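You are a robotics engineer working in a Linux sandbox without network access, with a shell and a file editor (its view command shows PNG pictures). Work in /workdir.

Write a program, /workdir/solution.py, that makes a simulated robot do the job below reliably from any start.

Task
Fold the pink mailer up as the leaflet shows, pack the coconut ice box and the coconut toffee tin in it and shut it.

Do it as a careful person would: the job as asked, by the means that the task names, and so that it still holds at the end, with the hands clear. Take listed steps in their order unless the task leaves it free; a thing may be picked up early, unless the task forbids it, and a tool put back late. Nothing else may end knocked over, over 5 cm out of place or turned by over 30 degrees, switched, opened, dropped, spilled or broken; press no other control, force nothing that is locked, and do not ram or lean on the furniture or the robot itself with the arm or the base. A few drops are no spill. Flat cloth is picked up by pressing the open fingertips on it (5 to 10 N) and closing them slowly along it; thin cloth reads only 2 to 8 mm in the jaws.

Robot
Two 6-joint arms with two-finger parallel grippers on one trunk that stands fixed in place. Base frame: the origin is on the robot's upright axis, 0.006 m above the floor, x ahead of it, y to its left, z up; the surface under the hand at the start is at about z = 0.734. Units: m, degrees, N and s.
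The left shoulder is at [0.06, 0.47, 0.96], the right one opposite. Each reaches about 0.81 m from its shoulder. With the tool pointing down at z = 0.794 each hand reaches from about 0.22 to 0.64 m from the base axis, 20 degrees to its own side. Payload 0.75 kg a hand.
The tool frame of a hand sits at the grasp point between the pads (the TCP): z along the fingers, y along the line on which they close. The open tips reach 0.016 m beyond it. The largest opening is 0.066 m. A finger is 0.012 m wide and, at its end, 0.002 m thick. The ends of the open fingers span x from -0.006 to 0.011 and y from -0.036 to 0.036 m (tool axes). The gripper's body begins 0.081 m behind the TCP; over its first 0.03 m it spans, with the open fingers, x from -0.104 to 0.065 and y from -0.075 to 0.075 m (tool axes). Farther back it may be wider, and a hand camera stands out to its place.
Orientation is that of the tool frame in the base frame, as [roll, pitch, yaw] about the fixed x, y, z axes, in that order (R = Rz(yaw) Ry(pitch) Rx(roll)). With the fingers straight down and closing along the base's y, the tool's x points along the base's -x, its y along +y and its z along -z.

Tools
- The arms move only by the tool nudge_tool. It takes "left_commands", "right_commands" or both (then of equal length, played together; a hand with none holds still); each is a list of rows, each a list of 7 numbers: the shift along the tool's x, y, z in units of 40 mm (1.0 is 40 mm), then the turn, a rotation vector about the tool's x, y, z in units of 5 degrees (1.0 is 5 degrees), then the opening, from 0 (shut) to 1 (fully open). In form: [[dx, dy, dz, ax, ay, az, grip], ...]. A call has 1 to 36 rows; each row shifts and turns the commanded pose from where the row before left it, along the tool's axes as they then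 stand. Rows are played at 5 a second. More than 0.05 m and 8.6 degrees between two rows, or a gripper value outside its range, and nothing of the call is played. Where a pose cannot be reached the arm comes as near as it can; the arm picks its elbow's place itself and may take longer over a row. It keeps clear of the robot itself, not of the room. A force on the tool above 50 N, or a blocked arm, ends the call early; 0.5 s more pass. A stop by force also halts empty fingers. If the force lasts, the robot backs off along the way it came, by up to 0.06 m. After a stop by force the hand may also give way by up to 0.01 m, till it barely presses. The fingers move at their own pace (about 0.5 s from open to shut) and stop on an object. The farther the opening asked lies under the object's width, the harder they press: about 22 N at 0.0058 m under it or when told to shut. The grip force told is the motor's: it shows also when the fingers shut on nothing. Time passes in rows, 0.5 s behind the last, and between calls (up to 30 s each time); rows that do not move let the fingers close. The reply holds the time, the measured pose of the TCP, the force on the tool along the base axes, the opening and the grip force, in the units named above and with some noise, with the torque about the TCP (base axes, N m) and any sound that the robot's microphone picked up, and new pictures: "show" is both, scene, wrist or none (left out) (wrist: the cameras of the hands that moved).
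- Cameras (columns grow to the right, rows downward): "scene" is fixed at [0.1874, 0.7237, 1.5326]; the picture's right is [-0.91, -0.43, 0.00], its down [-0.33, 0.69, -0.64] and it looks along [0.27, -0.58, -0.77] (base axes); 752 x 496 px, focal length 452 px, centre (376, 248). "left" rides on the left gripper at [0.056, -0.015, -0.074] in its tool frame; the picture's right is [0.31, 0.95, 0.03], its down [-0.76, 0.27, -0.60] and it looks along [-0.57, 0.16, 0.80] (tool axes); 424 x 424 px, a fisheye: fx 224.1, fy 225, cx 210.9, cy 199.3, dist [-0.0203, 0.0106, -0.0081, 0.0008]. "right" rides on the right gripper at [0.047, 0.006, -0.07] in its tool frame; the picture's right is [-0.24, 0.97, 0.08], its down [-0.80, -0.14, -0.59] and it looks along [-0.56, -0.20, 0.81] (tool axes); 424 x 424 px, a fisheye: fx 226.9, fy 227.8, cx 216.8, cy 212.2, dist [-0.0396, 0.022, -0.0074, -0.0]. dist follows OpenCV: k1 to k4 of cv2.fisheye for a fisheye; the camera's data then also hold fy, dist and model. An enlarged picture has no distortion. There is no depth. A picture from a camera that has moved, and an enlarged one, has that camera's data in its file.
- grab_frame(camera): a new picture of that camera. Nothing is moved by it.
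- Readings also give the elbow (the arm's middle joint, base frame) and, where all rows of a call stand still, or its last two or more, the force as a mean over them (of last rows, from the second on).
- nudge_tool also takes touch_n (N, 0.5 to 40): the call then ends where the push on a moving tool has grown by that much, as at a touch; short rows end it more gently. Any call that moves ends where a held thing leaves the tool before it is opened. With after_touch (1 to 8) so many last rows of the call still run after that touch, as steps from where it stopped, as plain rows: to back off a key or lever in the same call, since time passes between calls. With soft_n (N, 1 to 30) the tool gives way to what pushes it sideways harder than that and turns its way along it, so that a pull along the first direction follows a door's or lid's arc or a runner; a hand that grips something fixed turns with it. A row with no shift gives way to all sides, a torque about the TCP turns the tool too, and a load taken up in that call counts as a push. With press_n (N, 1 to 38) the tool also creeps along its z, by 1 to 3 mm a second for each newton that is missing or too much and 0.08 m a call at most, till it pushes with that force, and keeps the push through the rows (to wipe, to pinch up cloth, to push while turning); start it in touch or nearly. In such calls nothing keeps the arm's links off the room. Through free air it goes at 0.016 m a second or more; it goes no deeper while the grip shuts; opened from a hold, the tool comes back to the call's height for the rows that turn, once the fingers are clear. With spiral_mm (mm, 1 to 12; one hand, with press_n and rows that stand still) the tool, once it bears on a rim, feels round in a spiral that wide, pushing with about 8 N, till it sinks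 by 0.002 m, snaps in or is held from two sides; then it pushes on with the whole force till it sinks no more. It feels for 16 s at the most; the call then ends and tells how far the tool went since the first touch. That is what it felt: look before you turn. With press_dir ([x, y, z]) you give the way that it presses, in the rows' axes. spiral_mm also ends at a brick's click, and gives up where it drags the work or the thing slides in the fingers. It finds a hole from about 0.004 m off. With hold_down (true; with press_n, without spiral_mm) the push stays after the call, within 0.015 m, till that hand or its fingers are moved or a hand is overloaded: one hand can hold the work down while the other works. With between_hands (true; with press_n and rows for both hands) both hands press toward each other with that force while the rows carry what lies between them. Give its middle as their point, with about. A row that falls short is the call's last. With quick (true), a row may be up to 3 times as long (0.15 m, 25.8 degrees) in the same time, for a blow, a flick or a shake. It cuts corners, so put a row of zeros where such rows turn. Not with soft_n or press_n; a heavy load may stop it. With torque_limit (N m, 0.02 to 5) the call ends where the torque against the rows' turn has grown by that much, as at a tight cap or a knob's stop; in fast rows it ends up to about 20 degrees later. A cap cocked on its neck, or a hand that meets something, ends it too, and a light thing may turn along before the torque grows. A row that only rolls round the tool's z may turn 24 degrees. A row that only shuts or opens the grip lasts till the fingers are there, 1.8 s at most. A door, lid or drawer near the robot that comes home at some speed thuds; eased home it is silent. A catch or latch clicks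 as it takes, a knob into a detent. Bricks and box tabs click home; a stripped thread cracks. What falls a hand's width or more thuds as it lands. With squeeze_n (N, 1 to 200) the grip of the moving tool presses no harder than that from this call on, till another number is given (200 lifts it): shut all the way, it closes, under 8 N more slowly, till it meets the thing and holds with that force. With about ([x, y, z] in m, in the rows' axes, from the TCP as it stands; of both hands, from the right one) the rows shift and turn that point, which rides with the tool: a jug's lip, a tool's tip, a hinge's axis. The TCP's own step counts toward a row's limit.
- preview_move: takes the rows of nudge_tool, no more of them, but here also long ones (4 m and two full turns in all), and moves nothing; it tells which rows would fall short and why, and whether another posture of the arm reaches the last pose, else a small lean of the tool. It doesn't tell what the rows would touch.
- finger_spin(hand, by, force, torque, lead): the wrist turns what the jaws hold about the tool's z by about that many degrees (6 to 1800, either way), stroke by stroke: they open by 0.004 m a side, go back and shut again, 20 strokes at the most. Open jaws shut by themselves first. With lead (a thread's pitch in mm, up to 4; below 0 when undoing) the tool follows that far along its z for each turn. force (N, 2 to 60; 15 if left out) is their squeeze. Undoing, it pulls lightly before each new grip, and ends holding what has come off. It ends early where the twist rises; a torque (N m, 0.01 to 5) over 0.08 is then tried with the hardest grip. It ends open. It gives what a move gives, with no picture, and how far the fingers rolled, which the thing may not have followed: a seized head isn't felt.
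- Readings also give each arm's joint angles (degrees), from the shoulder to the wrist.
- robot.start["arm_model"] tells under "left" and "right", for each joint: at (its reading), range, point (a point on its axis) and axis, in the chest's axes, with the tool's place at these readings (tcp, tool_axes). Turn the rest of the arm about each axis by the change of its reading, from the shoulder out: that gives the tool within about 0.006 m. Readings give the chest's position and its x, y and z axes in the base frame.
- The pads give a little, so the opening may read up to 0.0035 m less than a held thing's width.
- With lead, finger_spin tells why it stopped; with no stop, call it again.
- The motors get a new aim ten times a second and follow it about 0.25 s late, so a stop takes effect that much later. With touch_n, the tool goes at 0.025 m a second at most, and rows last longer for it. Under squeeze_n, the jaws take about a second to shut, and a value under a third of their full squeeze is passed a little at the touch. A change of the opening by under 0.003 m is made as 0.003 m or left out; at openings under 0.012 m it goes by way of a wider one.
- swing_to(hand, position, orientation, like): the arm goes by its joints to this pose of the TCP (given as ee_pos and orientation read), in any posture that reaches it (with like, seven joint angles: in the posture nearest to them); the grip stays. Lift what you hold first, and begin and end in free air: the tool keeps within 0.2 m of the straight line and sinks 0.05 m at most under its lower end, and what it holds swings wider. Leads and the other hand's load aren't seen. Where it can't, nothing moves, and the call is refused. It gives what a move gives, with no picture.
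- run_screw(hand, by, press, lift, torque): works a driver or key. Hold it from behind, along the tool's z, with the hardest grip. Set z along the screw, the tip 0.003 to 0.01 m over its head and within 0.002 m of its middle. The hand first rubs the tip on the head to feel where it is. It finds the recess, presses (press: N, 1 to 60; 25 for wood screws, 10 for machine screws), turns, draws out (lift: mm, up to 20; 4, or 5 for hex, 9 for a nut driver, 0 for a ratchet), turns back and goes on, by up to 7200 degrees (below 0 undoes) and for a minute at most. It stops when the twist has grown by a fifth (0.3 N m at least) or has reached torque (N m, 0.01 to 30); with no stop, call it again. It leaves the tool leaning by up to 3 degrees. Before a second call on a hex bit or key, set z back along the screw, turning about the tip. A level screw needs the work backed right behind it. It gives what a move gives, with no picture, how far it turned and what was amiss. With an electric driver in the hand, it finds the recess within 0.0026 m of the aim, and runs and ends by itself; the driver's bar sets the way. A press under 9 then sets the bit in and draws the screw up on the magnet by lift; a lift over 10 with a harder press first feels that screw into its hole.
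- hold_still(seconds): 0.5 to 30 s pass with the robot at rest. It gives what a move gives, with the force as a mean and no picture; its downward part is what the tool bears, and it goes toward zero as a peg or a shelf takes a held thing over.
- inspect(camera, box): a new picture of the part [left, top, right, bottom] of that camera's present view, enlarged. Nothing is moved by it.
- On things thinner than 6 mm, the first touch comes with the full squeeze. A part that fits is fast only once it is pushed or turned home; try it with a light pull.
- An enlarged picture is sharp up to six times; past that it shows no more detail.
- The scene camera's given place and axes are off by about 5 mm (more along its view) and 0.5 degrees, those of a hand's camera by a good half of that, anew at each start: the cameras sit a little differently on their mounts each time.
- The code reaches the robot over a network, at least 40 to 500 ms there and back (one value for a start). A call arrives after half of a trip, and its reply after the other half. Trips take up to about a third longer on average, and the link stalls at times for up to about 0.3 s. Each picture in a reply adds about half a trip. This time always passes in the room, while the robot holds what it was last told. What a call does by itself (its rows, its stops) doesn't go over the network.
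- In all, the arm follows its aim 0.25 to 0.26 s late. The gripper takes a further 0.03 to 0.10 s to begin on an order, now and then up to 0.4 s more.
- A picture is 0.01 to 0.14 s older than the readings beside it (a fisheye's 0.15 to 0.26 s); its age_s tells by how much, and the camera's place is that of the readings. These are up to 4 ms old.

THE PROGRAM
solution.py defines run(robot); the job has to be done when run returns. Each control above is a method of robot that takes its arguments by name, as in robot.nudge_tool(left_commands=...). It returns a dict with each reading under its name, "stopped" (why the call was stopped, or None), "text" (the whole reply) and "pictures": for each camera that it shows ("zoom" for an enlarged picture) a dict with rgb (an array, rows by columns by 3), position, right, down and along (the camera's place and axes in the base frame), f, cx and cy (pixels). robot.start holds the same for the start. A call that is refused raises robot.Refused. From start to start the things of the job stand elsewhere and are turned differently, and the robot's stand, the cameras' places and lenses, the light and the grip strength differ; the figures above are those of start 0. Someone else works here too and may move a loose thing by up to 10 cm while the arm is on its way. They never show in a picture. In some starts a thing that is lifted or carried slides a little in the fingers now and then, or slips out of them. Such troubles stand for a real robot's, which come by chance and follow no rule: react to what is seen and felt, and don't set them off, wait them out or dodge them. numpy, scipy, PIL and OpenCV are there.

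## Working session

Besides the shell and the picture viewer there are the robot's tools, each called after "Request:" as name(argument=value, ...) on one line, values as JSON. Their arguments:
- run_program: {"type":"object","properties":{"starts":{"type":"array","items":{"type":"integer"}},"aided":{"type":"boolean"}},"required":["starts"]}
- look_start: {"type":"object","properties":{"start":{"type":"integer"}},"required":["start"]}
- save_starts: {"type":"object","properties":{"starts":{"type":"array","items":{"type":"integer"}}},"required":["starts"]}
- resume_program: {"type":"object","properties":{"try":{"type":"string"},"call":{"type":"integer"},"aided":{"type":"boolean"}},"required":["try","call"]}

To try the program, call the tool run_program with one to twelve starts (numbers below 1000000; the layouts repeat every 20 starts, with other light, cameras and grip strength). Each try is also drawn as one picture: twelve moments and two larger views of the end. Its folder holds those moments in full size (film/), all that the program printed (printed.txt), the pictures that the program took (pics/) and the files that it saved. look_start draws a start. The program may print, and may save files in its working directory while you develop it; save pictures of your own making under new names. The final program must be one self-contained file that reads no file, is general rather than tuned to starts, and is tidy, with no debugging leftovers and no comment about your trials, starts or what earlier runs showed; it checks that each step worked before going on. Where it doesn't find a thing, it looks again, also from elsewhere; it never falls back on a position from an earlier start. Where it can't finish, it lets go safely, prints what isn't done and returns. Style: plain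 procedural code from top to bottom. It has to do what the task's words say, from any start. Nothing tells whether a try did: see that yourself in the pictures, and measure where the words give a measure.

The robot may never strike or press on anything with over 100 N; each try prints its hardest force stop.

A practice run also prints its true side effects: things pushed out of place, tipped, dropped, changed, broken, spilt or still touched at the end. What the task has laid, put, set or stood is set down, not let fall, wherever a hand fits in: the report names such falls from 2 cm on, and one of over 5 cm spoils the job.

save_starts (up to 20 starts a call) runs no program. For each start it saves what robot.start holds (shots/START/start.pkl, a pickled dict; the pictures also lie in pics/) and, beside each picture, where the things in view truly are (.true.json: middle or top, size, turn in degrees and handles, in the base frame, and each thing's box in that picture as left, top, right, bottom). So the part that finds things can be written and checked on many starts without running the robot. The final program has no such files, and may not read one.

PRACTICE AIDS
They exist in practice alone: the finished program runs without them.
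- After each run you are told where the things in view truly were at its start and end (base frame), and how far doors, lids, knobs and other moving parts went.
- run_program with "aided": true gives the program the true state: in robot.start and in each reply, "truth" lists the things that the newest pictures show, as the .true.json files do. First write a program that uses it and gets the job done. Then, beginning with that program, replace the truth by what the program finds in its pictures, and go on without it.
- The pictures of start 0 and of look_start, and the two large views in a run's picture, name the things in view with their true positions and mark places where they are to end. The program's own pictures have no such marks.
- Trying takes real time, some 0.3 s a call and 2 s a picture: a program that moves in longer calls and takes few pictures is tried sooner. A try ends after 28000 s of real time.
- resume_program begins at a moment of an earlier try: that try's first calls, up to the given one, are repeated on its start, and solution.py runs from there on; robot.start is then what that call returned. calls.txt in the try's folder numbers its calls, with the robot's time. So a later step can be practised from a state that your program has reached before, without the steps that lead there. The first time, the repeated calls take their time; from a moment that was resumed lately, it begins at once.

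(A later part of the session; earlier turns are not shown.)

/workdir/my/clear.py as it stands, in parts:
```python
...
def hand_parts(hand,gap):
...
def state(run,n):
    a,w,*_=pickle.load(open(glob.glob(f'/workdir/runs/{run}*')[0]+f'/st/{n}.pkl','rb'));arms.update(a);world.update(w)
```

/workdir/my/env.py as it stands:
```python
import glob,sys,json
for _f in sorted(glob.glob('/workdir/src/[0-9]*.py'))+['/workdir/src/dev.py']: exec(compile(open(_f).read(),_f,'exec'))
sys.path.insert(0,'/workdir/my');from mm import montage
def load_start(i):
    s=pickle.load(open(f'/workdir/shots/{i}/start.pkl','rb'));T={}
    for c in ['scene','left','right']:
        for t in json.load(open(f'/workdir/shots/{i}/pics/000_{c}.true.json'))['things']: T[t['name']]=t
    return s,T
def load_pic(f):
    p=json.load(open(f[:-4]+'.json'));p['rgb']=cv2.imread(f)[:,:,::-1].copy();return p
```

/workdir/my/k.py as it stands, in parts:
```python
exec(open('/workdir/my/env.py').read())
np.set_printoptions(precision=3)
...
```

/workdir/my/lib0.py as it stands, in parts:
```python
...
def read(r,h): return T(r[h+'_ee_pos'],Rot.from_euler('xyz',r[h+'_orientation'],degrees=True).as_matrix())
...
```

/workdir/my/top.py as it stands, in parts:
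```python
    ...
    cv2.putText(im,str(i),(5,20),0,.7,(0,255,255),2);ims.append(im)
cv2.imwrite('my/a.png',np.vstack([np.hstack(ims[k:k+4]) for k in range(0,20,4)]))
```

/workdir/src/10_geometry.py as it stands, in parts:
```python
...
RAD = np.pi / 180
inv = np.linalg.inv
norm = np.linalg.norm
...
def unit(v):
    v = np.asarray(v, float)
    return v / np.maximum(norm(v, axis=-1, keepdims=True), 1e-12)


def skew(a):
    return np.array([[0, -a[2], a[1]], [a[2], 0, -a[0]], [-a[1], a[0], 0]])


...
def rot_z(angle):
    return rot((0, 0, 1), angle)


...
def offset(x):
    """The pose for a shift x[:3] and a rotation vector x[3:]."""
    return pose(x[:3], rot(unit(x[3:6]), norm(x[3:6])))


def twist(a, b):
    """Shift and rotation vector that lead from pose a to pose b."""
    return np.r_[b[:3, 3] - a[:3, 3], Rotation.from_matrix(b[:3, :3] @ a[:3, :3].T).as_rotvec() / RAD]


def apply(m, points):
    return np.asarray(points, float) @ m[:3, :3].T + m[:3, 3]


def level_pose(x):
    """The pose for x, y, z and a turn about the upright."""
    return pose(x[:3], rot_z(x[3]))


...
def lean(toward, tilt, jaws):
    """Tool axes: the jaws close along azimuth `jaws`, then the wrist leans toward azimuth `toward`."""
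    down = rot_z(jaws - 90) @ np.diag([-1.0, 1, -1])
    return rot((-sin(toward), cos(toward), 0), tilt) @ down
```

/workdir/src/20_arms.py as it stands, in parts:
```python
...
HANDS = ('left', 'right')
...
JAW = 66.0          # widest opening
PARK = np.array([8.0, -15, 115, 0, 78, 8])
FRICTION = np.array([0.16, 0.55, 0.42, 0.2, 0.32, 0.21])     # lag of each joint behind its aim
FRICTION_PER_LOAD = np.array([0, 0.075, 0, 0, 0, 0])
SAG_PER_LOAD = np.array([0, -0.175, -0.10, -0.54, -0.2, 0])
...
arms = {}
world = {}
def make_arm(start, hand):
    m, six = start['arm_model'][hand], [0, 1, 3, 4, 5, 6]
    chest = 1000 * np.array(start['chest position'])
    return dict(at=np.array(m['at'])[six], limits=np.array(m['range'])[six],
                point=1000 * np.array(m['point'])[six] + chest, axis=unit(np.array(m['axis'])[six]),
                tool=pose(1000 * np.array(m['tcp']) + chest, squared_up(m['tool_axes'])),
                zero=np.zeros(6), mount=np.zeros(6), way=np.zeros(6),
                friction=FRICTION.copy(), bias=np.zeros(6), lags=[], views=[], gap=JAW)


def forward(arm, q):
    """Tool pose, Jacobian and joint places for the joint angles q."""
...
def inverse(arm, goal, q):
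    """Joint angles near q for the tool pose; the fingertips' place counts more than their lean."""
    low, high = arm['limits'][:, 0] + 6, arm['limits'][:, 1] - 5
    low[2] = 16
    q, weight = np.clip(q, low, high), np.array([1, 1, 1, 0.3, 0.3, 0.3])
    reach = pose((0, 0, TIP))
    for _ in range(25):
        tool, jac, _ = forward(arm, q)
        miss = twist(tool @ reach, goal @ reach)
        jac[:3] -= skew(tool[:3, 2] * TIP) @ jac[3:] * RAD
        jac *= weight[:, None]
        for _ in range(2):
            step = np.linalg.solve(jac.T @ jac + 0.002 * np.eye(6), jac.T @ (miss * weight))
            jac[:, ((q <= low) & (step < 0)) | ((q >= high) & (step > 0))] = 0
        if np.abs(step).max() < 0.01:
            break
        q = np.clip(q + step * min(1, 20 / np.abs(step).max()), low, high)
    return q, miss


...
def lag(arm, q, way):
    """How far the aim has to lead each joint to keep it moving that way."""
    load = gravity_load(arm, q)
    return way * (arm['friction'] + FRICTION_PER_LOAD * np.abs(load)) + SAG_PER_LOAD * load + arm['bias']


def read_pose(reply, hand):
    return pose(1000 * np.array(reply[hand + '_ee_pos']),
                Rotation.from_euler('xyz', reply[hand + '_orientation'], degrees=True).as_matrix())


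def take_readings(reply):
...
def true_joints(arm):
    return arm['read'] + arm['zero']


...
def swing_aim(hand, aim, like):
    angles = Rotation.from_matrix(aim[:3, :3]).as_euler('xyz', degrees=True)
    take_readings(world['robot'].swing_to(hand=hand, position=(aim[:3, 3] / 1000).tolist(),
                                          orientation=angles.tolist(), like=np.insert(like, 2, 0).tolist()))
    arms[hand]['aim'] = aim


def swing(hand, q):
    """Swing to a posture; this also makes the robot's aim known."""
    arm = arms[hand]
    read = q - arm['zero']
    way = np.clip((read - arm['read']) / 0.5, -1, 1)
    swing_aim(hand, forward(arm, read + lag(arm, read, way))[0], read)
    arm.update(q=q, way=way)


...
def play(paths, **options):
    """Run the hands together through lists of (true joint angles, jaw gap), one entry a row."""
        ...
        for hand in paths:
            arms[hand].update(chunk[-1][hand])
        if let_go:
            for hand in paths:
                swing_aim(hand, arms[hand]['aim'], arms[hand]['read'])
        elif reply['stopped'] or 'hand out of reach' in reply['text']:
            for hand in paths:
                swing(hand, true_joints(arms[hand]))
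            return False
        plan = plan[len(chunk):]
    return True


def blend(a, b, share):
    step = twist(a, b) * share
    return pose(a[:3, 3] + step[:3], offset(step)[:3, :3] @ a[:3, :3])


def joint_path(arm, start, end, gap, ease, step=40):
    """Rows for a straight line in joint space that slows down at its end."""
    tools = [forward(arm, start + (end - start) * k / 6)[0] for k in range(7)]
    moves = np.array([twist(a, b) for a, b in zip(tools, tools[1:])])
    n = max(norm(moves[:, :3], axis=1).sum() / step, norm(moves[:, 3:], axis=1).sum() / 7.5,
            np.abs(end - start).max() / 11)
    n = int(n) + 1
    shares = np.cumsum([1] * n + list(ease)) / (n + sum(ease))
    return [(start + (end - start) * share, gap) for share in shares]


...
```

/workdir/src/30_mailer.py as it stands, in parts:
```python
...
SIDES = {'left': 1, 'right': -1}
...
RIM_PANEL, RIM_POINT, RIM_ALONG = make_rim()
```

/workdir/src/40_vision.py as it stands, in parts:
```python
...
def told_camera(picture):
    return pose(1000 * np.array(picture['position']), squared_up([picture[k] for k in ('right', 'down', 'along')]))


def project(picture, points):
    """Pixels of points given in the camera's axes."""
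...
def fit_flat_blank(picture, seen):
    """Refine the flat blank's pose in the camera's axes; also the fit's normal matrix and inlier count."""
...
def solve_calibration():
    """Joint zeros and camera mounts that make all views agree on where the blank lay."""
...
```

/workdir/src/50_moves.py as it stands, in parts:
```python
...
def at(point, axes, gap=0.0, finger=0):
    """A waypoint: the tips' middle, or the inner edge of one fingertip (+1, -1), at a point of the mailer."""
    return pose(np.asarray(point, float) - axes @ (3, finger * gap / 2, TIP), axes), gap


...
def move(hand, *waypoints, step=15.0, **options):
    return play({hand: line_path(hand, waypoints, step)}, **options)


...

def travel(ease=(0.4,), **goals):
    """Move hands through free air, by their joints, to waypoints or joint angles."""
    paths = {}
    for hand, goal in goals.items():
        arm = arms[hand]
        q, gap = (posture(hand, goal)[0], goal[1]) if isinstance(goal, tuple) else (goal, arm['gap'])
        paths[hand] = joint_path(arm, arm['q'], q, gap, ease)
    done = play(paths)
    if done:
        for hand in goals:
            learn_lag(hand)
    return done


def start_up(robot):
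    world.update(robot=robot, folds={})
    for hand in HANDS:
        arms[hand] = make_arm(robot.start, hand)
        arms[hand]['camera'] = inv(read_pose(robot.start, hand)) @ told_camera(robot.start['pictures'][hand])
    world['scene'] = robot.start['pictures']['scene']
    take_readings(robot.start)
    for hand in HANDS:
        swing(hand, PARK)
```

```bash
cd /workdir
cat > my/t.py <<'E'
exec(open('/workdir/my/env.py').read());exec(open('/workdir/my/clear.py').read())
d='/workdir/runs/019_start8'
state('019_start8',40)
fs=sorted(glob.glob(d+'/pics/*_left.png')+glob.glob(d+'/pics/*_right.png'));print([f[-13:] for f in fs])
ims=[]
for h in HANDS:
    a=arms[h];print(h,len(a['views']))
    for v in a['views']:
        cam=forward(a,v['read']+a['zero'])[0]@a['camera']@offset(a['mount'])
        print(v['read'],twist(world['places'][0],cam@v['seen']))
for f in fs[2:]:
    p=load_pic(f);g=inv(told_camera(p))@world['places'][0]
    s,_,n=fit_flat_blank(p,g);im=p['rgb'][:,:,::-1].copy()
    for S,c in((g,(255,0,0)),(s,(0,255,0))):
        for x in project(p,apply(S,RIM_POINT)): cv2.circle(im,(int(x[0]),int(x[1])),1,c,-1)
    cv2.putText(im,f'{f[-13:]} {n}',(5,20),0,.7,(0,255,255),2);ims.append(cv2.resize(im,(320,320)))
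ims+=[ims[0]*0]*5
cv2.imwrite('my/a.png',np.vstack([np.hstack(ims[k:k+5]) for k in (0,5,10)]))
E
python3 my/t.py; for s in 5 13 16; do sed -n 2,4p runs/019_start$s/log.txt; done
```

```text
['/000_left.png', '000_right.png', '/005_left.png', '/008_left.png', '/010_left.png', '/013_left.png', '/016_left.png', '/019_left.png', '/021_left.png', '026_right.png', '028_right.png', '031_right.png', '034_right.png', '036_right.png', '039_right.png', '041_right.png']
left 6
[38.6 25.5 92.4 11.2 61.1  2.1] [-0.6 -1.3 -0.8  0.  -0.8  0.4]
[ 45.7  24.6 114.  -23.1   7.2   7. ] [-5.5 -6.2  3.3 -1.4  0.4 -2. ]
[33.2 51.6 64.7 12.8 96.5 39.9] [ 2.2 -0.3 -3.8  1.9 -1.6  1.1]
[ 57.9  49.2  64.  -23.9  85.1 -37.1] [ 3.4 -5.9  2.7  0.3 -1.6  0.2]
[  43.    16.3  109.1   28.6   41.1 -107.8] [-3.8  1.9 -0.7  2.2  0.2 -0.5]
[ 32.3  31.5 101.8  41.   48.3 -26.7] [-6.2  0.1 -3.1  0.6  0.1 -0.1]
right 7
[62.8 64.1 20.1 -0.7 85.9 93.8] [-0.7  0.3  0.7  0.2  0.   0.2]
[ 69.1  65.1  35.4 -35.   68.3  75.8] [ 1.  -2.  -0.9 -0.2  0.1  0.1]
[ 53.3  55.8  56.2  38.1  64.  108.4] [0.5 2.1 2.2 0.2 0.2 0.1]
[59.3 65.  31.2  5.5 62.9 21.1] [-0.5  0.1  0.6  0.3  0.3  0.1]
[ 68.7  65.   22.1 -16.3  66.4   1.3] [ 1.3 -1.  -0.2  0.   0.4  0.4]
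[ 67.6  65.5  31.8 -16.8  81.2 157.5] [ 0.  -0.1 -0.7 -0.5  0.3  0.1]
[ 65.1  51.7  61.6 -13.   38.5 104.6] [ 1.5  0.6 -0.2 -0.3 -0.2 -0.5]
[0.87, -0.03, 0.05, -0.92, -1.64, -1.26] [ 1.8 -1.6  0.7 -0.2 -0.2  0.3] [-0.02, -0.07, 0.15, -0.04, -0.11, -0.01] [0.19, 0.58, 0.39, 0.17, 0.18, 0.21]
[-0.55, -0.01, -0.06, 2.34, -0.91, 4.88] [-0.1  2.4  1.  -0.1  0.2 -0.1] [-0.06, 0.08, -0.1, -0.02, 0.09, -0.04] [0.19, 0.46, 0.34, 0.17, 0.28, 0.22]
[321.5 122.2 732.3] -0.1754839940160061 1.4335508560984354
[-1.29, -0.28, 0.12, 3.03, -0.08, -1.06] [ 0.4 -0.9  1.1  0.1  0.2  0.1] [-0.06, 0.01, 0.04, 0.04, 0.01, -0.17] [0.19, 0.5, 0.4, 0.23, 0.26, 0.22]
[-0.48, 0.07, -0.38, 2.35, -1.17, -1.61] [0.8 2.5 4.4 0.1 0.1 0.1] [-0.05, -0.01, 0.11, 0.05, 0.04, -0.01] [0.2, 0.52, 0.39, 0.15, 0.24, 0.24]
[326.5  75.3 745.8] 5.533476607455537 0.791976555928292
[1.62, 0.07, -0.01, -4.51, -0.86, -2.8] [ 2.8  1.9  4.1  0.1  0.1 -0.3] [0.01, 0.01, 0.06, -0.08, -0.05, -0.06] [0.16, 0.56, 0.43, 0.16, 0.33, 0.15]
[-0.15, -0.07, -0.23, 0.93, -0.5, 2.77] [ 4.   2.5 -1.4  0.2 -0.4  0.5] [-0.12, -0.41, 0.13, 0.19, -0.1, -0.28] [0.19, 0.03, 0.23, 0.14, 0.21, 0.12]
[364.2 116.  743.4] -6.641920124586142 1.5482917844551256
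```

View /workdir/my/a.png

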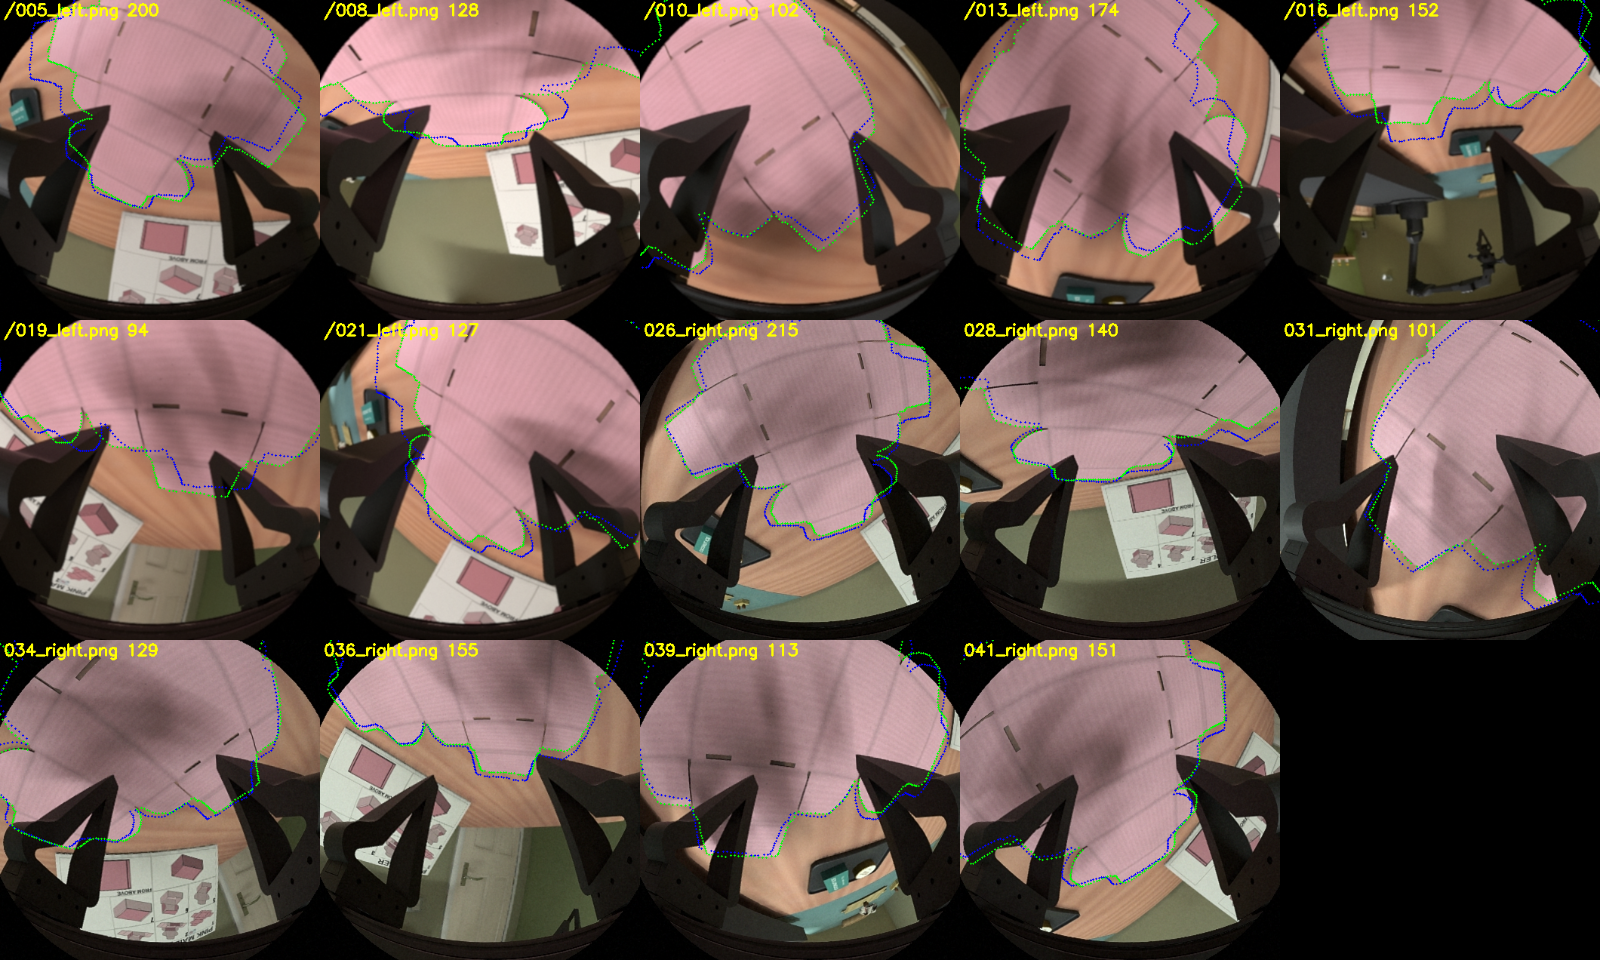

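```bash
cd /workdir && cat > my/t.py <<'E'
exec(open('/workdir/my/env.py').read());exec(open('/workdir/my/clear.py').read())
for s in (3,5,8,13,16):
  state('019_start%d'%s,40)
  for k in range(8): fit=solve_calibration()
  print(s,fit.fun.std(),fit.nfev,world['mailer'][:3,3])
  for h in HANDS:
    a=arms[h];print(h,len(a['views']),a['zero'],a['mount'])
    E=np.array([twist(world['places'][0],forward(a,v['read']+a['zero'])[0]@a['camera']@offset(a['mount'])@v['seen']) for v in a['views']]);print('   rms',np.sqrt((E**2).mean(0)).round(2).tolist())
E
python3 my/t.py
```

```text
3 0.7345669809436057 3 [316.4 140.8 735.4]
left 6 [-0.   0.3 -0.3  0.7  0.2 -0.1] [-0.2 -2.6  1.6 -0.1 -0.1 -0. ]
   rms [0.25, 0.66, 0.36, 0.12, 0.12, 0.11]
right 6 [ 0.3  0.3  0.1 -1.8  0.5  1.5] [-1.1  1.3  5.6 -0.2  0.1  0.1]
   rms [0.49, 0.57, 0.72, 0.07, 0.05, 0.06]
5 0.6295408695637129 3 [327.3 121.8 732. ]
left 6 [ 0.4  0.3 -0.6 -1.1 -1.6 -2.1] [ 1.2 -1.1  1.8  0.1 -0.1 -0. ]
   rms [0.31, 0.36, 0.33, 0.05, 0.05, 0.07]
right 6 [-1.2  0.1 -0.1  2.6 -1.3  4.2] [ 1.5  2.4  0.5 -0.1 -0.1  0. ]
   rms [0.4, 0.31, 0.24, 0.12, 0.06, 0.06]
8 0.962022211174058 3 [353.2 133.9 734. ]
left 6 [-2.5 -0.1 -0.7  6.7  1.6  1.7] [ 1.1  0.8  0.4 -0.   0.  -0.1]
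   rms [0.74, 0.58, 0.36, 0.19, 0.23, 0.18]
right 7 [ 0.3 -0.1  0.3 -1.1 -0.5  4.8] [-1.2  2.7 -0.1 -0.6  0.1  0.2]
   rms [0.37, 0.33, 0.22, 0.13, 0.1, 0.13]
13 0.7694108908212315 4 [326.9  75.5 745.8]
left 7 [-1.3 -0.3  0.1  3.  -0.1 -1. ] [ 0.4 -0.9  1.1  0.1  0.2  0.1]
   rms [0.42, 0.68, 0.43, 0.07, 0.09, 0.12]
right 6 [-0.5  0.1 -0.4  2.4 -1.2 -1.7] [1.1 2.5 4.5 0.1 0.2 0. ]
   rms [0.43, 0.61, 0.35, 0.2, 0.07, 0.1]
16 0.7596759029981737 3 [363.3 115.2 742.6]
left 7 [ 1.5  0.3 -0.1 -4.1 -0.7 -3. ] [ 2.4  1.5  3.8 -0.  -0.   0.1]
   rms [0.13, 0.34, 0.22, 0.1, 0.07, 0.07]
right 6 [-0.1  0.3 -0.4  0.9 -0.5  3.6] [ 3.   3.5 -3.3  0.1  0.   0.1]
   rms [0.34, 0.76, 0.38, 0.12, 0.06, 0.14]
```

```bash
cd /workdir
cat > my/t.py <<'E'
exec(open('/workdir/my/env.py').read());exec(open('/workdir/my/clear.py').read())
for i in range(20):
    s,T=load_start(i);c=s['pictures']['scene'];p=np.array(c['position']);a=np.array(c['along'])
    I=lambda v:np.int32(1000*np.array(v))
    print(i,I(p),I(p+a*(0.735-p[2])/a[2])[:2],int(c['f']),I(s['left_ee_pos']),I(s['right_ee_pos']),[ (k[:7],I(T[k]['centre'])[:2].tolist(),int(T[k]['yaw'])) for k in T if 'leaf' in k or 'tray' in k])
print([T[k] for k in T if 'mailer' not in k][:4],s['arm_model']['left']['range'])
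E
python3 my/t.py
```

```text
0 [ 187  723 1532] [471 119] 451 [ 321  267 1070] [351 -39 974] [('black s', [527, -142], 179)]
1 [ 150 -194 1731] [ 348 -109] 508 [ 352   35 1006] [ 315 -361 1066] []
2 [ 438 -818 1627] [444 322] 681 [ 415  347 1040] [ 386 -627  994] []
3 [ 256 -655 1387] [432 214] 681 [ 319  153 1021] [ 332 -122 1009] [('black s', [465, -150], -166)]
4 [ 122 -367 1639] [353 167] 513 [360 211 971] [340 -97 976] [('black s', [401, -175], -74)]
5 [ 225 -653 1349] [452 129] 681 [434 212 962] [ 320 -150 1010] []
6 [ 480 -488 1479] [409 245] 613 [ 377  267 1018] [ 288  -27 1024] []
7 [ 264  670 1468] [470  -9] 480 [ 418  244 1006] [ 327 -134 1042] []
8 [ 117  776 1344] [514 -69] 624 [ 270  104 1063] [ 325 -138  988] [('black s', [399, -221], 74)]
9 [  88 -399 1591] [452 222] 629 [387 229 973] [ 382 -169  982] [('black s', [441, -159], -154)]
10 [-216 -936 2177] [372  26] 681 [ 286   46 1053] [ 427 -324  983] [('black s', [304, -346], 64)]
11 [-300 -724 2084] [498 253] 681 [ 412  347 1054] [ 282  -69 1069] []
12 [-141 -457 1514] [392 183] 644 [391 145 942] [ 378 -177  988] [('black s', [310, -231], -174)]
13 [ 109  934 1635] [ 460 -148] 681 [ 345   77 1011] [ 346 -235 1030] []
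14 [ 325  424 1613] [ 385 -157] 519 [351  43 970] [ 393 -426 1006] [('black s', [407, -341], -102)]
15 [ 216  675 1446] [536  23] 497 [ 310  170 1056] [ 331 -125 1048] [('black s', [451, -225], 87)]
16 [-192  853 1641] [ 404 -126] 681 [335 111 981] [ 377 -180 1001] [('black s', [328, -245], -70)]
17 [ 126 -869 1638] [ 369 -114] 477 [336 110 992] [ 317 -728 1055] []
18 [ 103  -28 1708] [419 -85] 550 [ 339   99 1002] [ 397 -257 1000] [('black s', [434, -258], -94)]
19 [  -62 -1027  1506] [440  82] 681 [354  13 981] [ 391 -411 1040] []
[{'name': 'coconut ice box', 'centre': [0.492, -0.355, 0.762], 'size': [0.084, 0.045, 0.02], 'yaw': -174.0, 'tilt': 0, 'foot_top_z': [0.752, 0.772], 'box': [227, 128, 262, 181]}, {'name': 'coconut toffee tin', 'centre': [0.428, -0.289, 0.762], 'size': [0.054, 0.054, 0.02], 'yaw': -21.0, 'tilt': 0, 'foot_top_z': [0.752, 0.772], 'box': [259, 97, 295, 132]}] [[-175.0, 175.0], [-104.0, 70.0], [0.0, 0.0], [2.0, 178.0], [-175.0, 175.0], [-105.0, 126.0], [-175.0, 175.0]]
```

View /workdir/runs/030_start18/film.png

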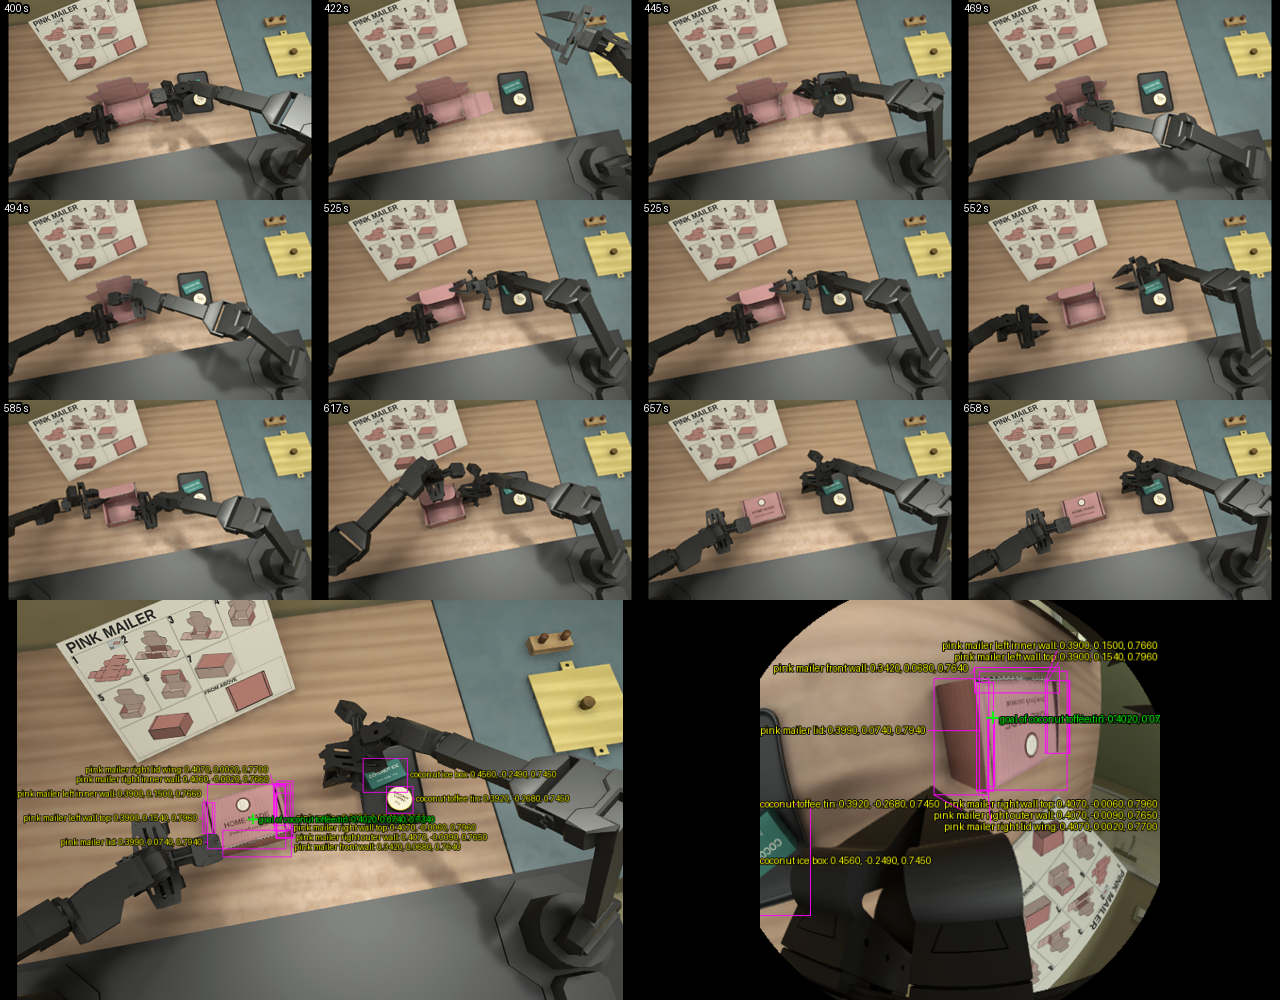

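```bash
cd /workdir
cat > my/views.py <<'E'
exec(open('/workdir/my/env.py').read());exec(open('/workdir/my/clear.py').read())
rng=np.random.default_rng(1)
S=[load_start(i)[0] for i in (0,3,8,11,14)]
L=[(351,272,23),(318,143,20),(352,136,-31),(398,296,41),(315,1,-19)]
cases=[]
for s,l in zip(S,L):
    for h in HANDS:
        a=make_arm(s,h);a['camera']=inv(read_pose(s,h))@told_camera(s['pictures'][h]);p=s['pictures'][h]
        mask=np.zeros((424,424),np.uint8);cv2.circle(mask,(212,205),215,1,-1);mask[:8]=0;mask[:,:8]=0;mask[:,-8:]=0;mask[385:]=0
        for k in('f+1','f-1'): cv2.fillPoly(mask,[cv2.convexHull(np.int32(project(p,apply(inv(a['camera']),hand_parts(h,66)[k]))))],0)
        M=level_pose(np.r_[l[:2],738,l[2]]);mid=apply(M,(60,0,0))-a['point'][0]
        cases.append((h,a,p,cv2.erode(mask,np.ones((9,9))),M,min(abs(np.arctan2(mid[1],mid[0]))/RAD,54)))
W=np.array([[28,20,128,26,23,23],[10,35,117,-120,-56,151],[45,49,81,55,43,-103],[59,46,69,-21,54,-26],[34,49,78,-70,-67,51],[42,31,126,98,25,44],[48,43,52,-3,85,-34],[65,35,91,-29,48,0]],float)
spread=np.array([1.3,.5,.6,3.2,1.2,3,2,2,3.5,.25,.25,.25])
def Jb(M,p):
    J=np.zeros((6,4));J[:3,:3]=np.eye(3);J[:3,3]=np.cross((0,0,1),p-M[:3,3])*RAD;J[5,3]=1;return J
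def info(c,d):
    h,a,p,mask,M,w=c;q=d+[w,0,0,0,0,0];T,J,_=forward(a,q)
    P=apply(T,np.vstack(list(hand_parts(h,66).values())))
    if P[:,2].min()<800 or (P[P[:,2]<900,0]<215).any() or (P[:,0]-(P[:,2]-800)*.6).max()>575 or (P[:,1]*SIDES[h]).min()<-220: return None
    C=T@a['camera'];X=apply(inv(C)@M,RIM_POINT);px=project(p,X);n=unit(project(p,apply(inv(C)@M,RIM_POINT+RIM_ALONG))-px)[:,::-1]*(1,-1)
    ok=(mask[np.clip(px[:,1],0,423).astype(int),np.clip(px[:,0],0,423).astype(int)]>0)&(X[:,2]>0)
    if ok.sum()<130: return np.zeros((16,16)),ok.sum()
    A=np.array([((project(p,apply(offset(e*.01),X[ok]))-px[ok])*n[ok]).sum(1)*100 for e in np.eye(6)]).T
    D=inv(A.T@A)*1.0**2+np.diag([.3,.3,.3,.08,.08,.08])**2
    J=J.copy();J[:3]-=skew(C[:3,3]-T[:3,3])@J[3:]*RAD;R=np.kron(np.eye(2),C[:3,:3].T)
    G=np.hstack([R@J,np.eye(6),-R@Jb(M,C[:3,3])]);return G.T@inv(D)@G,ok.sum()
Q=[]
for h,a,p,mask,M,w in cases:
    G=[]
    for q in W:
        T,J,_=forward(a,q);G.append(np.hstack([J[:3],np.zeros((3,6)),-Jb(M,T[:3,3])[:3]]))
    G=np.vstack(G);Q.append(G.T@G/len(W))
Q=np.array(Q);P0=np.diag(np.r_[1/spread**2,[1e-4]*4])
cand=[]
while len(cand)<900:
    d=np.round(rng.uniform([-20,-15,40,-90,30,-150],[15,55,125,90,112,150])/5)*5;r=[]
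    for c in cases:
        r.append(info(c,d))
        if r[-1] is None: break
    else:
        if np.mean([x[1]>130 for x in r])>.65: cand.append((d,np.array([x[0] for x in r]),[int(x[1]) for x in r]))
def cost(I): return (np.trace(inv(I+P0)@Q,axis1=-1,axis2=-2)**2).mean(-1)**.25
A=np.array([c[1] for c in cand]);sv=np.array([0,5,75,0,100,40.]);r=[info(c,sv+[45-c[5],0,0,0,0,0]) for c in cases];print([x and x[1] for x in r],forward(cases[0][1],sv+[45,0,0,0,0,0])[0]);I0=np.array([x[0] for x in r])
for n in (5,7,9):
    sel=list(range(n))
    for it in range(4):
        for k in range(n): sel[k]=int(np.argmin(cost(A+I0+A[sel[:k]+sel[k+1:]].sum(0))))
    print(n,cost(I0+A[sel].sum(0)),np.sqrt(np.trace(inv(I0+A[sel].sum(0)+P0)@Q,axis1=1,axis2=2)).round(2).tolist())
    if n==7:
        for k in sel: print(cand[k][0].astype(int).tolist(),cand[k][2],forward(cases[0][1],cand[k][0]+[45,0,0,0,0,0])[0][:3,3])
E
python3 my/views.py
```

```text
[np.int64(287), np.int64(58), np.int64(298), np.int64(171), np.int64(251), np.int64(134), np.int64(270), np.int64(52), np.int64(179), np.int64(198)] [[  -1.     0.1    0.   329.5]
 [   0.1    1.    -0.   200.7]
 [  -0.     0.    -1.  1106.1]
 [   0.     0.     0.     1. ]]
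5 1.0546098069367826 [1.13, 1.05, 0.85, 0.82, 0.88, 0.82, 0.97, 1.53, 0.85, 0.85]
7 0.8216466088264545 [0.96, 0.83, 0.65, 0.66, 0.67, 0.65, 0.76, 1.16, 0.65, 0.65]
[-10, 45, 45, 45, 85, 115] [197, 153, 227, 239, 202, 215, 208, 160, 233, 209] [447.6  26.9 989.4]
[5, 20, 115, -50, 40, -5] [100, 226, 175, 179, 165, 207, 141, 277, 156, 198] [405.9 211.  843. ]
[-20, 35, 115, 90, 75, -35] [110, 307, 130, 291, 171, 246, 131, 204, 182, 171] [338.2 127.5 867.1]
[-5, -15, 50, 40, 60, 140] [153, 307, 159, 238, 222, 307, 165, 307, 178, 179] [ 232.   180.6 1516.8]
[10, 40, 50, -15, 95, -10] [144, 204, 167, 213, 178, 228, 159, 200, 227, 189] [401.3  72.7 959.4]
[-15, 15, 110, 60, 40, 55] [225, 209, 209, 307, 227, 249, 230, 223, 232, 198] [411.1 139.  922. ]
[-15, 45, 60, 35, 95, -120] [135, 167, 150, 153, 138, 165, 146, 122, 154, 146] [423.1 128.6 899.6]
9 0.7218197265295582 [0.8, 0.79, 0.58, 0.63, 0.59, 0.59, 0.67, 0.99, 0.58, 0.58]
```

```bash
cd /workdir && sed -i 's/if P\[:,2\].min()<800 or/if P[:,2].min()<810 or T[2,3]>1130 or/; s/for n in (5,7,9)/for n in (8,)/; s/if n==7/if n==8/; s/len(cand)<900/len(cand)<1800/' my/views.py && python3 my/views.py | tail -9
```

```text
8 0.7530149585399325 [0.78, 0.86, 0.59, 0.62, 0.62, 0.61, 0.81, 1.01, 0.62, 0.57]
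[-10, 45, 45, 45, 85, 115] [197, 153, 227, 239, 202, 215, 208, 160, 233, 209] [447.6  26.9 989.4]
[15, 50, 45, -30, 85, 95] [153, 38, 141, 131, 169, 147, 157, 63, 175, 172] [430.9  26.8 908. ]
[15, 40, 45, -40, 100, -45] [94, 252, 132, 179, 167, 207, 104, 285, 239, 212] [ 427.7   86.4 1024.6]
[-20, 15, 125, 80, 35, 140] [132, 283, 149, 263, 137, 239, 139, 241, 194, 177] [391.3 191.1 866.6]
[15, 5, 120, -60, 30, -90] [183, 289, 191, 264, 223, 273, 182, 307, 233, 224] [357.1 128.4 941.5]
[-15, 20, 105, 50, 85, -20] [137, 263, 169, 186, 176, 226, 159, 235, 130, 163] [282.9 165.4 934.8]
[-20, 0, 110, 45, 30, 70] [130, 202, 155, 213, 193, 303, 150, 210, 210, 230] [ 465.2  203.2 1032. ]
[-15, 50, 40, 40, 90, -125] [115, 244, 139, 231, 131, 216, 124, 185, 154, 134] [487.9  74.7 954.4]
```

```bash
cd /workdir && mkdir -p old && cp -r src old/src1 && python3 - <<'E'
import re
s=open('src/20_arms.py').read()
s=s[:s.index('def joint_path')]
s=s.replace("""way=np.zeros(6),
                friction=FRICTION.copy(), bias=np.zeros(6), lags=[], views=[], gap=JAW)""","way=np.zeros(6), views=[], gap=JAW)")
s=s.replace("way * (arm['friction'] + FRICTION_PER_LOAD * np.abs(load)) + SAG_PER_LOAD * load + arm['bias']","way * (FRICTION + FRICTION_PER_LOAD * np.abs(load)) + SAG_PER_LOAD * load")
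s=s.replace("[0.16, 0.55, 0.42, 0.2, 0.32, 0.21]","[0.19, 0.54, 0.39, 0.18, 0.26, 0.21]")
s=s.replace('''def swing(hand, q):
    """Swing to a posture; this also makes the robot's aim known."""
    arm = arms[hand]
    read = q - arm['zero']
    way = np.clip((read - arm['read']) / 0.5, -1, 1)
    swing_aim(hand, forward(arm, read + lag(arm, read, way))[0], read)
    arm.update(q=q, way=way)
''','''def swing(hand, q, splits=2):
    """Swing to a posture, in parts if the arc is too wide; this also makes the robot's aim known."""
    arm = arms[hand]
    read = q - arm['zero']
    way = np.clip((read - arm['read']) / 0.5, -1, 1)
    try:
        swing_aim(hand, forward(arm, read + lag(arm, read, way))[0], read)
    except world['robot'].Refused as refusal:
        if not splits:
            raise RuntimeError(f'the {hand} arm cannot swing there: {refusal}')
        swing(hand, (true_joints(arm) + q) / 2, splits - 1)
        swing(hand, q, splits - 1)
    arm.update(q=q, way=way)


def wait(seconds):
    take_readings(world['robot'].hold_still(seconds=seconds))
''')
s=s.replace("""            return False
        plan = plan[len(chunk):]
    return True
""","""            raise RuntimeError('an arm was stopped on its way')
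        plan = plan[len(chunk):]
""")
s=s.replace("low, high = arm['limits'][:, 0] + 6, arm['limits'][:, 1] - 5","low, high = arm['limits'][:, 0] + arm['zero'] + 4, arm['limits'][:, 1] + arm['zero'] - 4").replace("low[2] = 16","low[2] = 22")
blend=s[s.index('def blend'):];s=s[:s.index('def blend')]
open('src/20_arms.py','w').write(s)
g=open('src/10_geometry.py').read().replace('def apply(',blend+'def apply(');open('src/10_geometry.py','w').write(g)
m=open('src/50_moves.py').read()
m=m[:m.index('def travel')]+m[m.index('def start_up'):]
m=m.replace("    return play({hand: line_path","    play({hand: line_path")
open('src/50_moves.py','w').write(m)
for f in('src/60_fold.py','src/70_shut.py'):
    s=open(f).read();s=re.sub(r"take_readings\(world\['robot'\].hold_still\(seconds=(\d+)\)\)",r"wait(\1)",s);open(f,'w').write(s)
E
python3 - <<'E'
exec(open('/workdir/my/env.py').read())
for i in range(20):
    s,T=load_start(i);b=T.get('coconut ice box');t=T.get('coconut toffee tin')
    if not(b and t): print(i,b and b['centre'],t and t['centre']);continue
    B=np.array(b['centre'][:2])*1000;C=np.array(t['centre'][:2])*1000;l=rot_z(b['yaw'])[:2,:2].T@(C-B)
    gap=norm(np.maximum(abs(l)-np.array(b['size'][:2])*500,0))-t['size'][0]*500
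    print(i,B,b['size'],b['yaw'],C,t['size'][0],t['size'][2],'local',l,'gap %.0f'%gap,'D',int(norm(B-(60,-470))),int(norm(C-(60,-470))),b['tilt'],t['tilt'])
E
```

```text
0 [ 534. -185.] [0.094, 0.05, 0.019] -163.0 [523. -86.] 0.054 0.02 local [-18.4 -97.9] gap 46 D 553 601 0 0
1 [ 367. -392.] [0.097, 0.052, 0.019] -161.0 [ 418. -315.] 0.051 0.018 local [-73.3 -56.2] gap 14 D 316 390 0 0
2 [564.  20.] [0.083, 0.044, 0.02] 59.0 [608. -65.] 0.058 0.02 local [-50.2 -81.5] gap 31 D 702 681 0 0
3 [ 490. -180.] [0.085, 0.045, 0.02] 14.0 [458. -97.] 0.058 0.019 local [-11.   88.3] gap 37 D 518 545 0 0
4 [ 446. -172.] [0.089, 0.047, 0.02] -95.0 [ 357. -174.] 0.056 0.018 local [  9.7 -88.5] gap 37 D 487 419 0 0
5 [ 491. -234.] [0.089, 0.048, 0.018] 20.0 [ 456. -139.] 0.054 0.019 local [ -0.4 101.2] gap 50 D 491 516 0 0
6 [538. -87.] [0.09, 0.048, 0.019] -14.0 [460. -33.] 0.057 0.019 local [-88.7  33.5] gap 16 D 612 592 0 0
7 [ 444. -171.] [0.093, 0.05, 0.018] -141.0 [ 485. -241.] 0.055 0.018 local [12.2 80.2] gap 28 D 486 482 0 0
8 [ 358. -223.] [0.096, 0.051, 0.02] 90.0 [ 429. -244.] 0.057 0.019 local [-21. -71.] gap 17 D 387 432 0 0
9 [ 469. -195.] [0.094, 0.05, 0.02] -132.0 [ 411. -145.] 0.051 0.019 local [  1.7 -76.6] gap 26 D 492 478 0 0
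10 [ 259. -340.] [0.095, 0.051, 0.019] -92.0 [ 336. -372.] 0.055 0.021 local [29.3 78.1] gap 25 D 237 292 0 0
11 [ 517. -139.] [0.087, 0.046, 0.02] 135.0 [ 466. -180.] 0.052 0.018 local [ 7.1 65.1] gap 16 D 564 498 0 0
12 [ 333. -259.] [0.086, 0.046, 0.02] -68.0 [ 302. -165.] 0.058 0.019 local [-98.8   6.5] gap 27 D 345 389 0 0
13 [ 447. -259.] [0.094, 0.05, 0.019] 95.0 [ 512. -321.] 0.053 0.018 local [-67.4 -59.3] gap 13 D 440 475 0 0
14 [ 423. -360.] [0.087, 0.046, 0.019] -121.0 [ 376. -316.] 0.051 0.02 local [-13.5 -62.9] gap 14 D 379 351 0 0
15 [ 406. -207.] [0.085, 0.045, 0.018] -69.0 [ 499. -217.] 0.053 0.018 local [42.7 83.2] gap 34 D 434 506 0 0
16 [ 368. -241.] [0.097, 0.052, 0.02] -92.0 [ 271. -255.] 0.059 0.019 local [ 17.4 -96.5] gap 41 D 383 301 0 0
17 [ 550. -177.] [0.086, 0.046, 0.02] -154.0 [ 579. -298.] 0.058 0.018 local [ 27.  121.5] gap 69 D 570 546 0 0
18 [ 456. -249.] [0.089, 0.047, 0.02] -77.0 [ 392. -268.] 0.058 0.019 local [  4.1 -66.6] gap 14 D 453 388 0 0
19 [ 492. -355.] [0.084, 0.045, 0.02] -174.0 [ 428. -289.] 0.054 0.02 local [ 56.8 -72.3] gap 25 D 447 410 0 0
```

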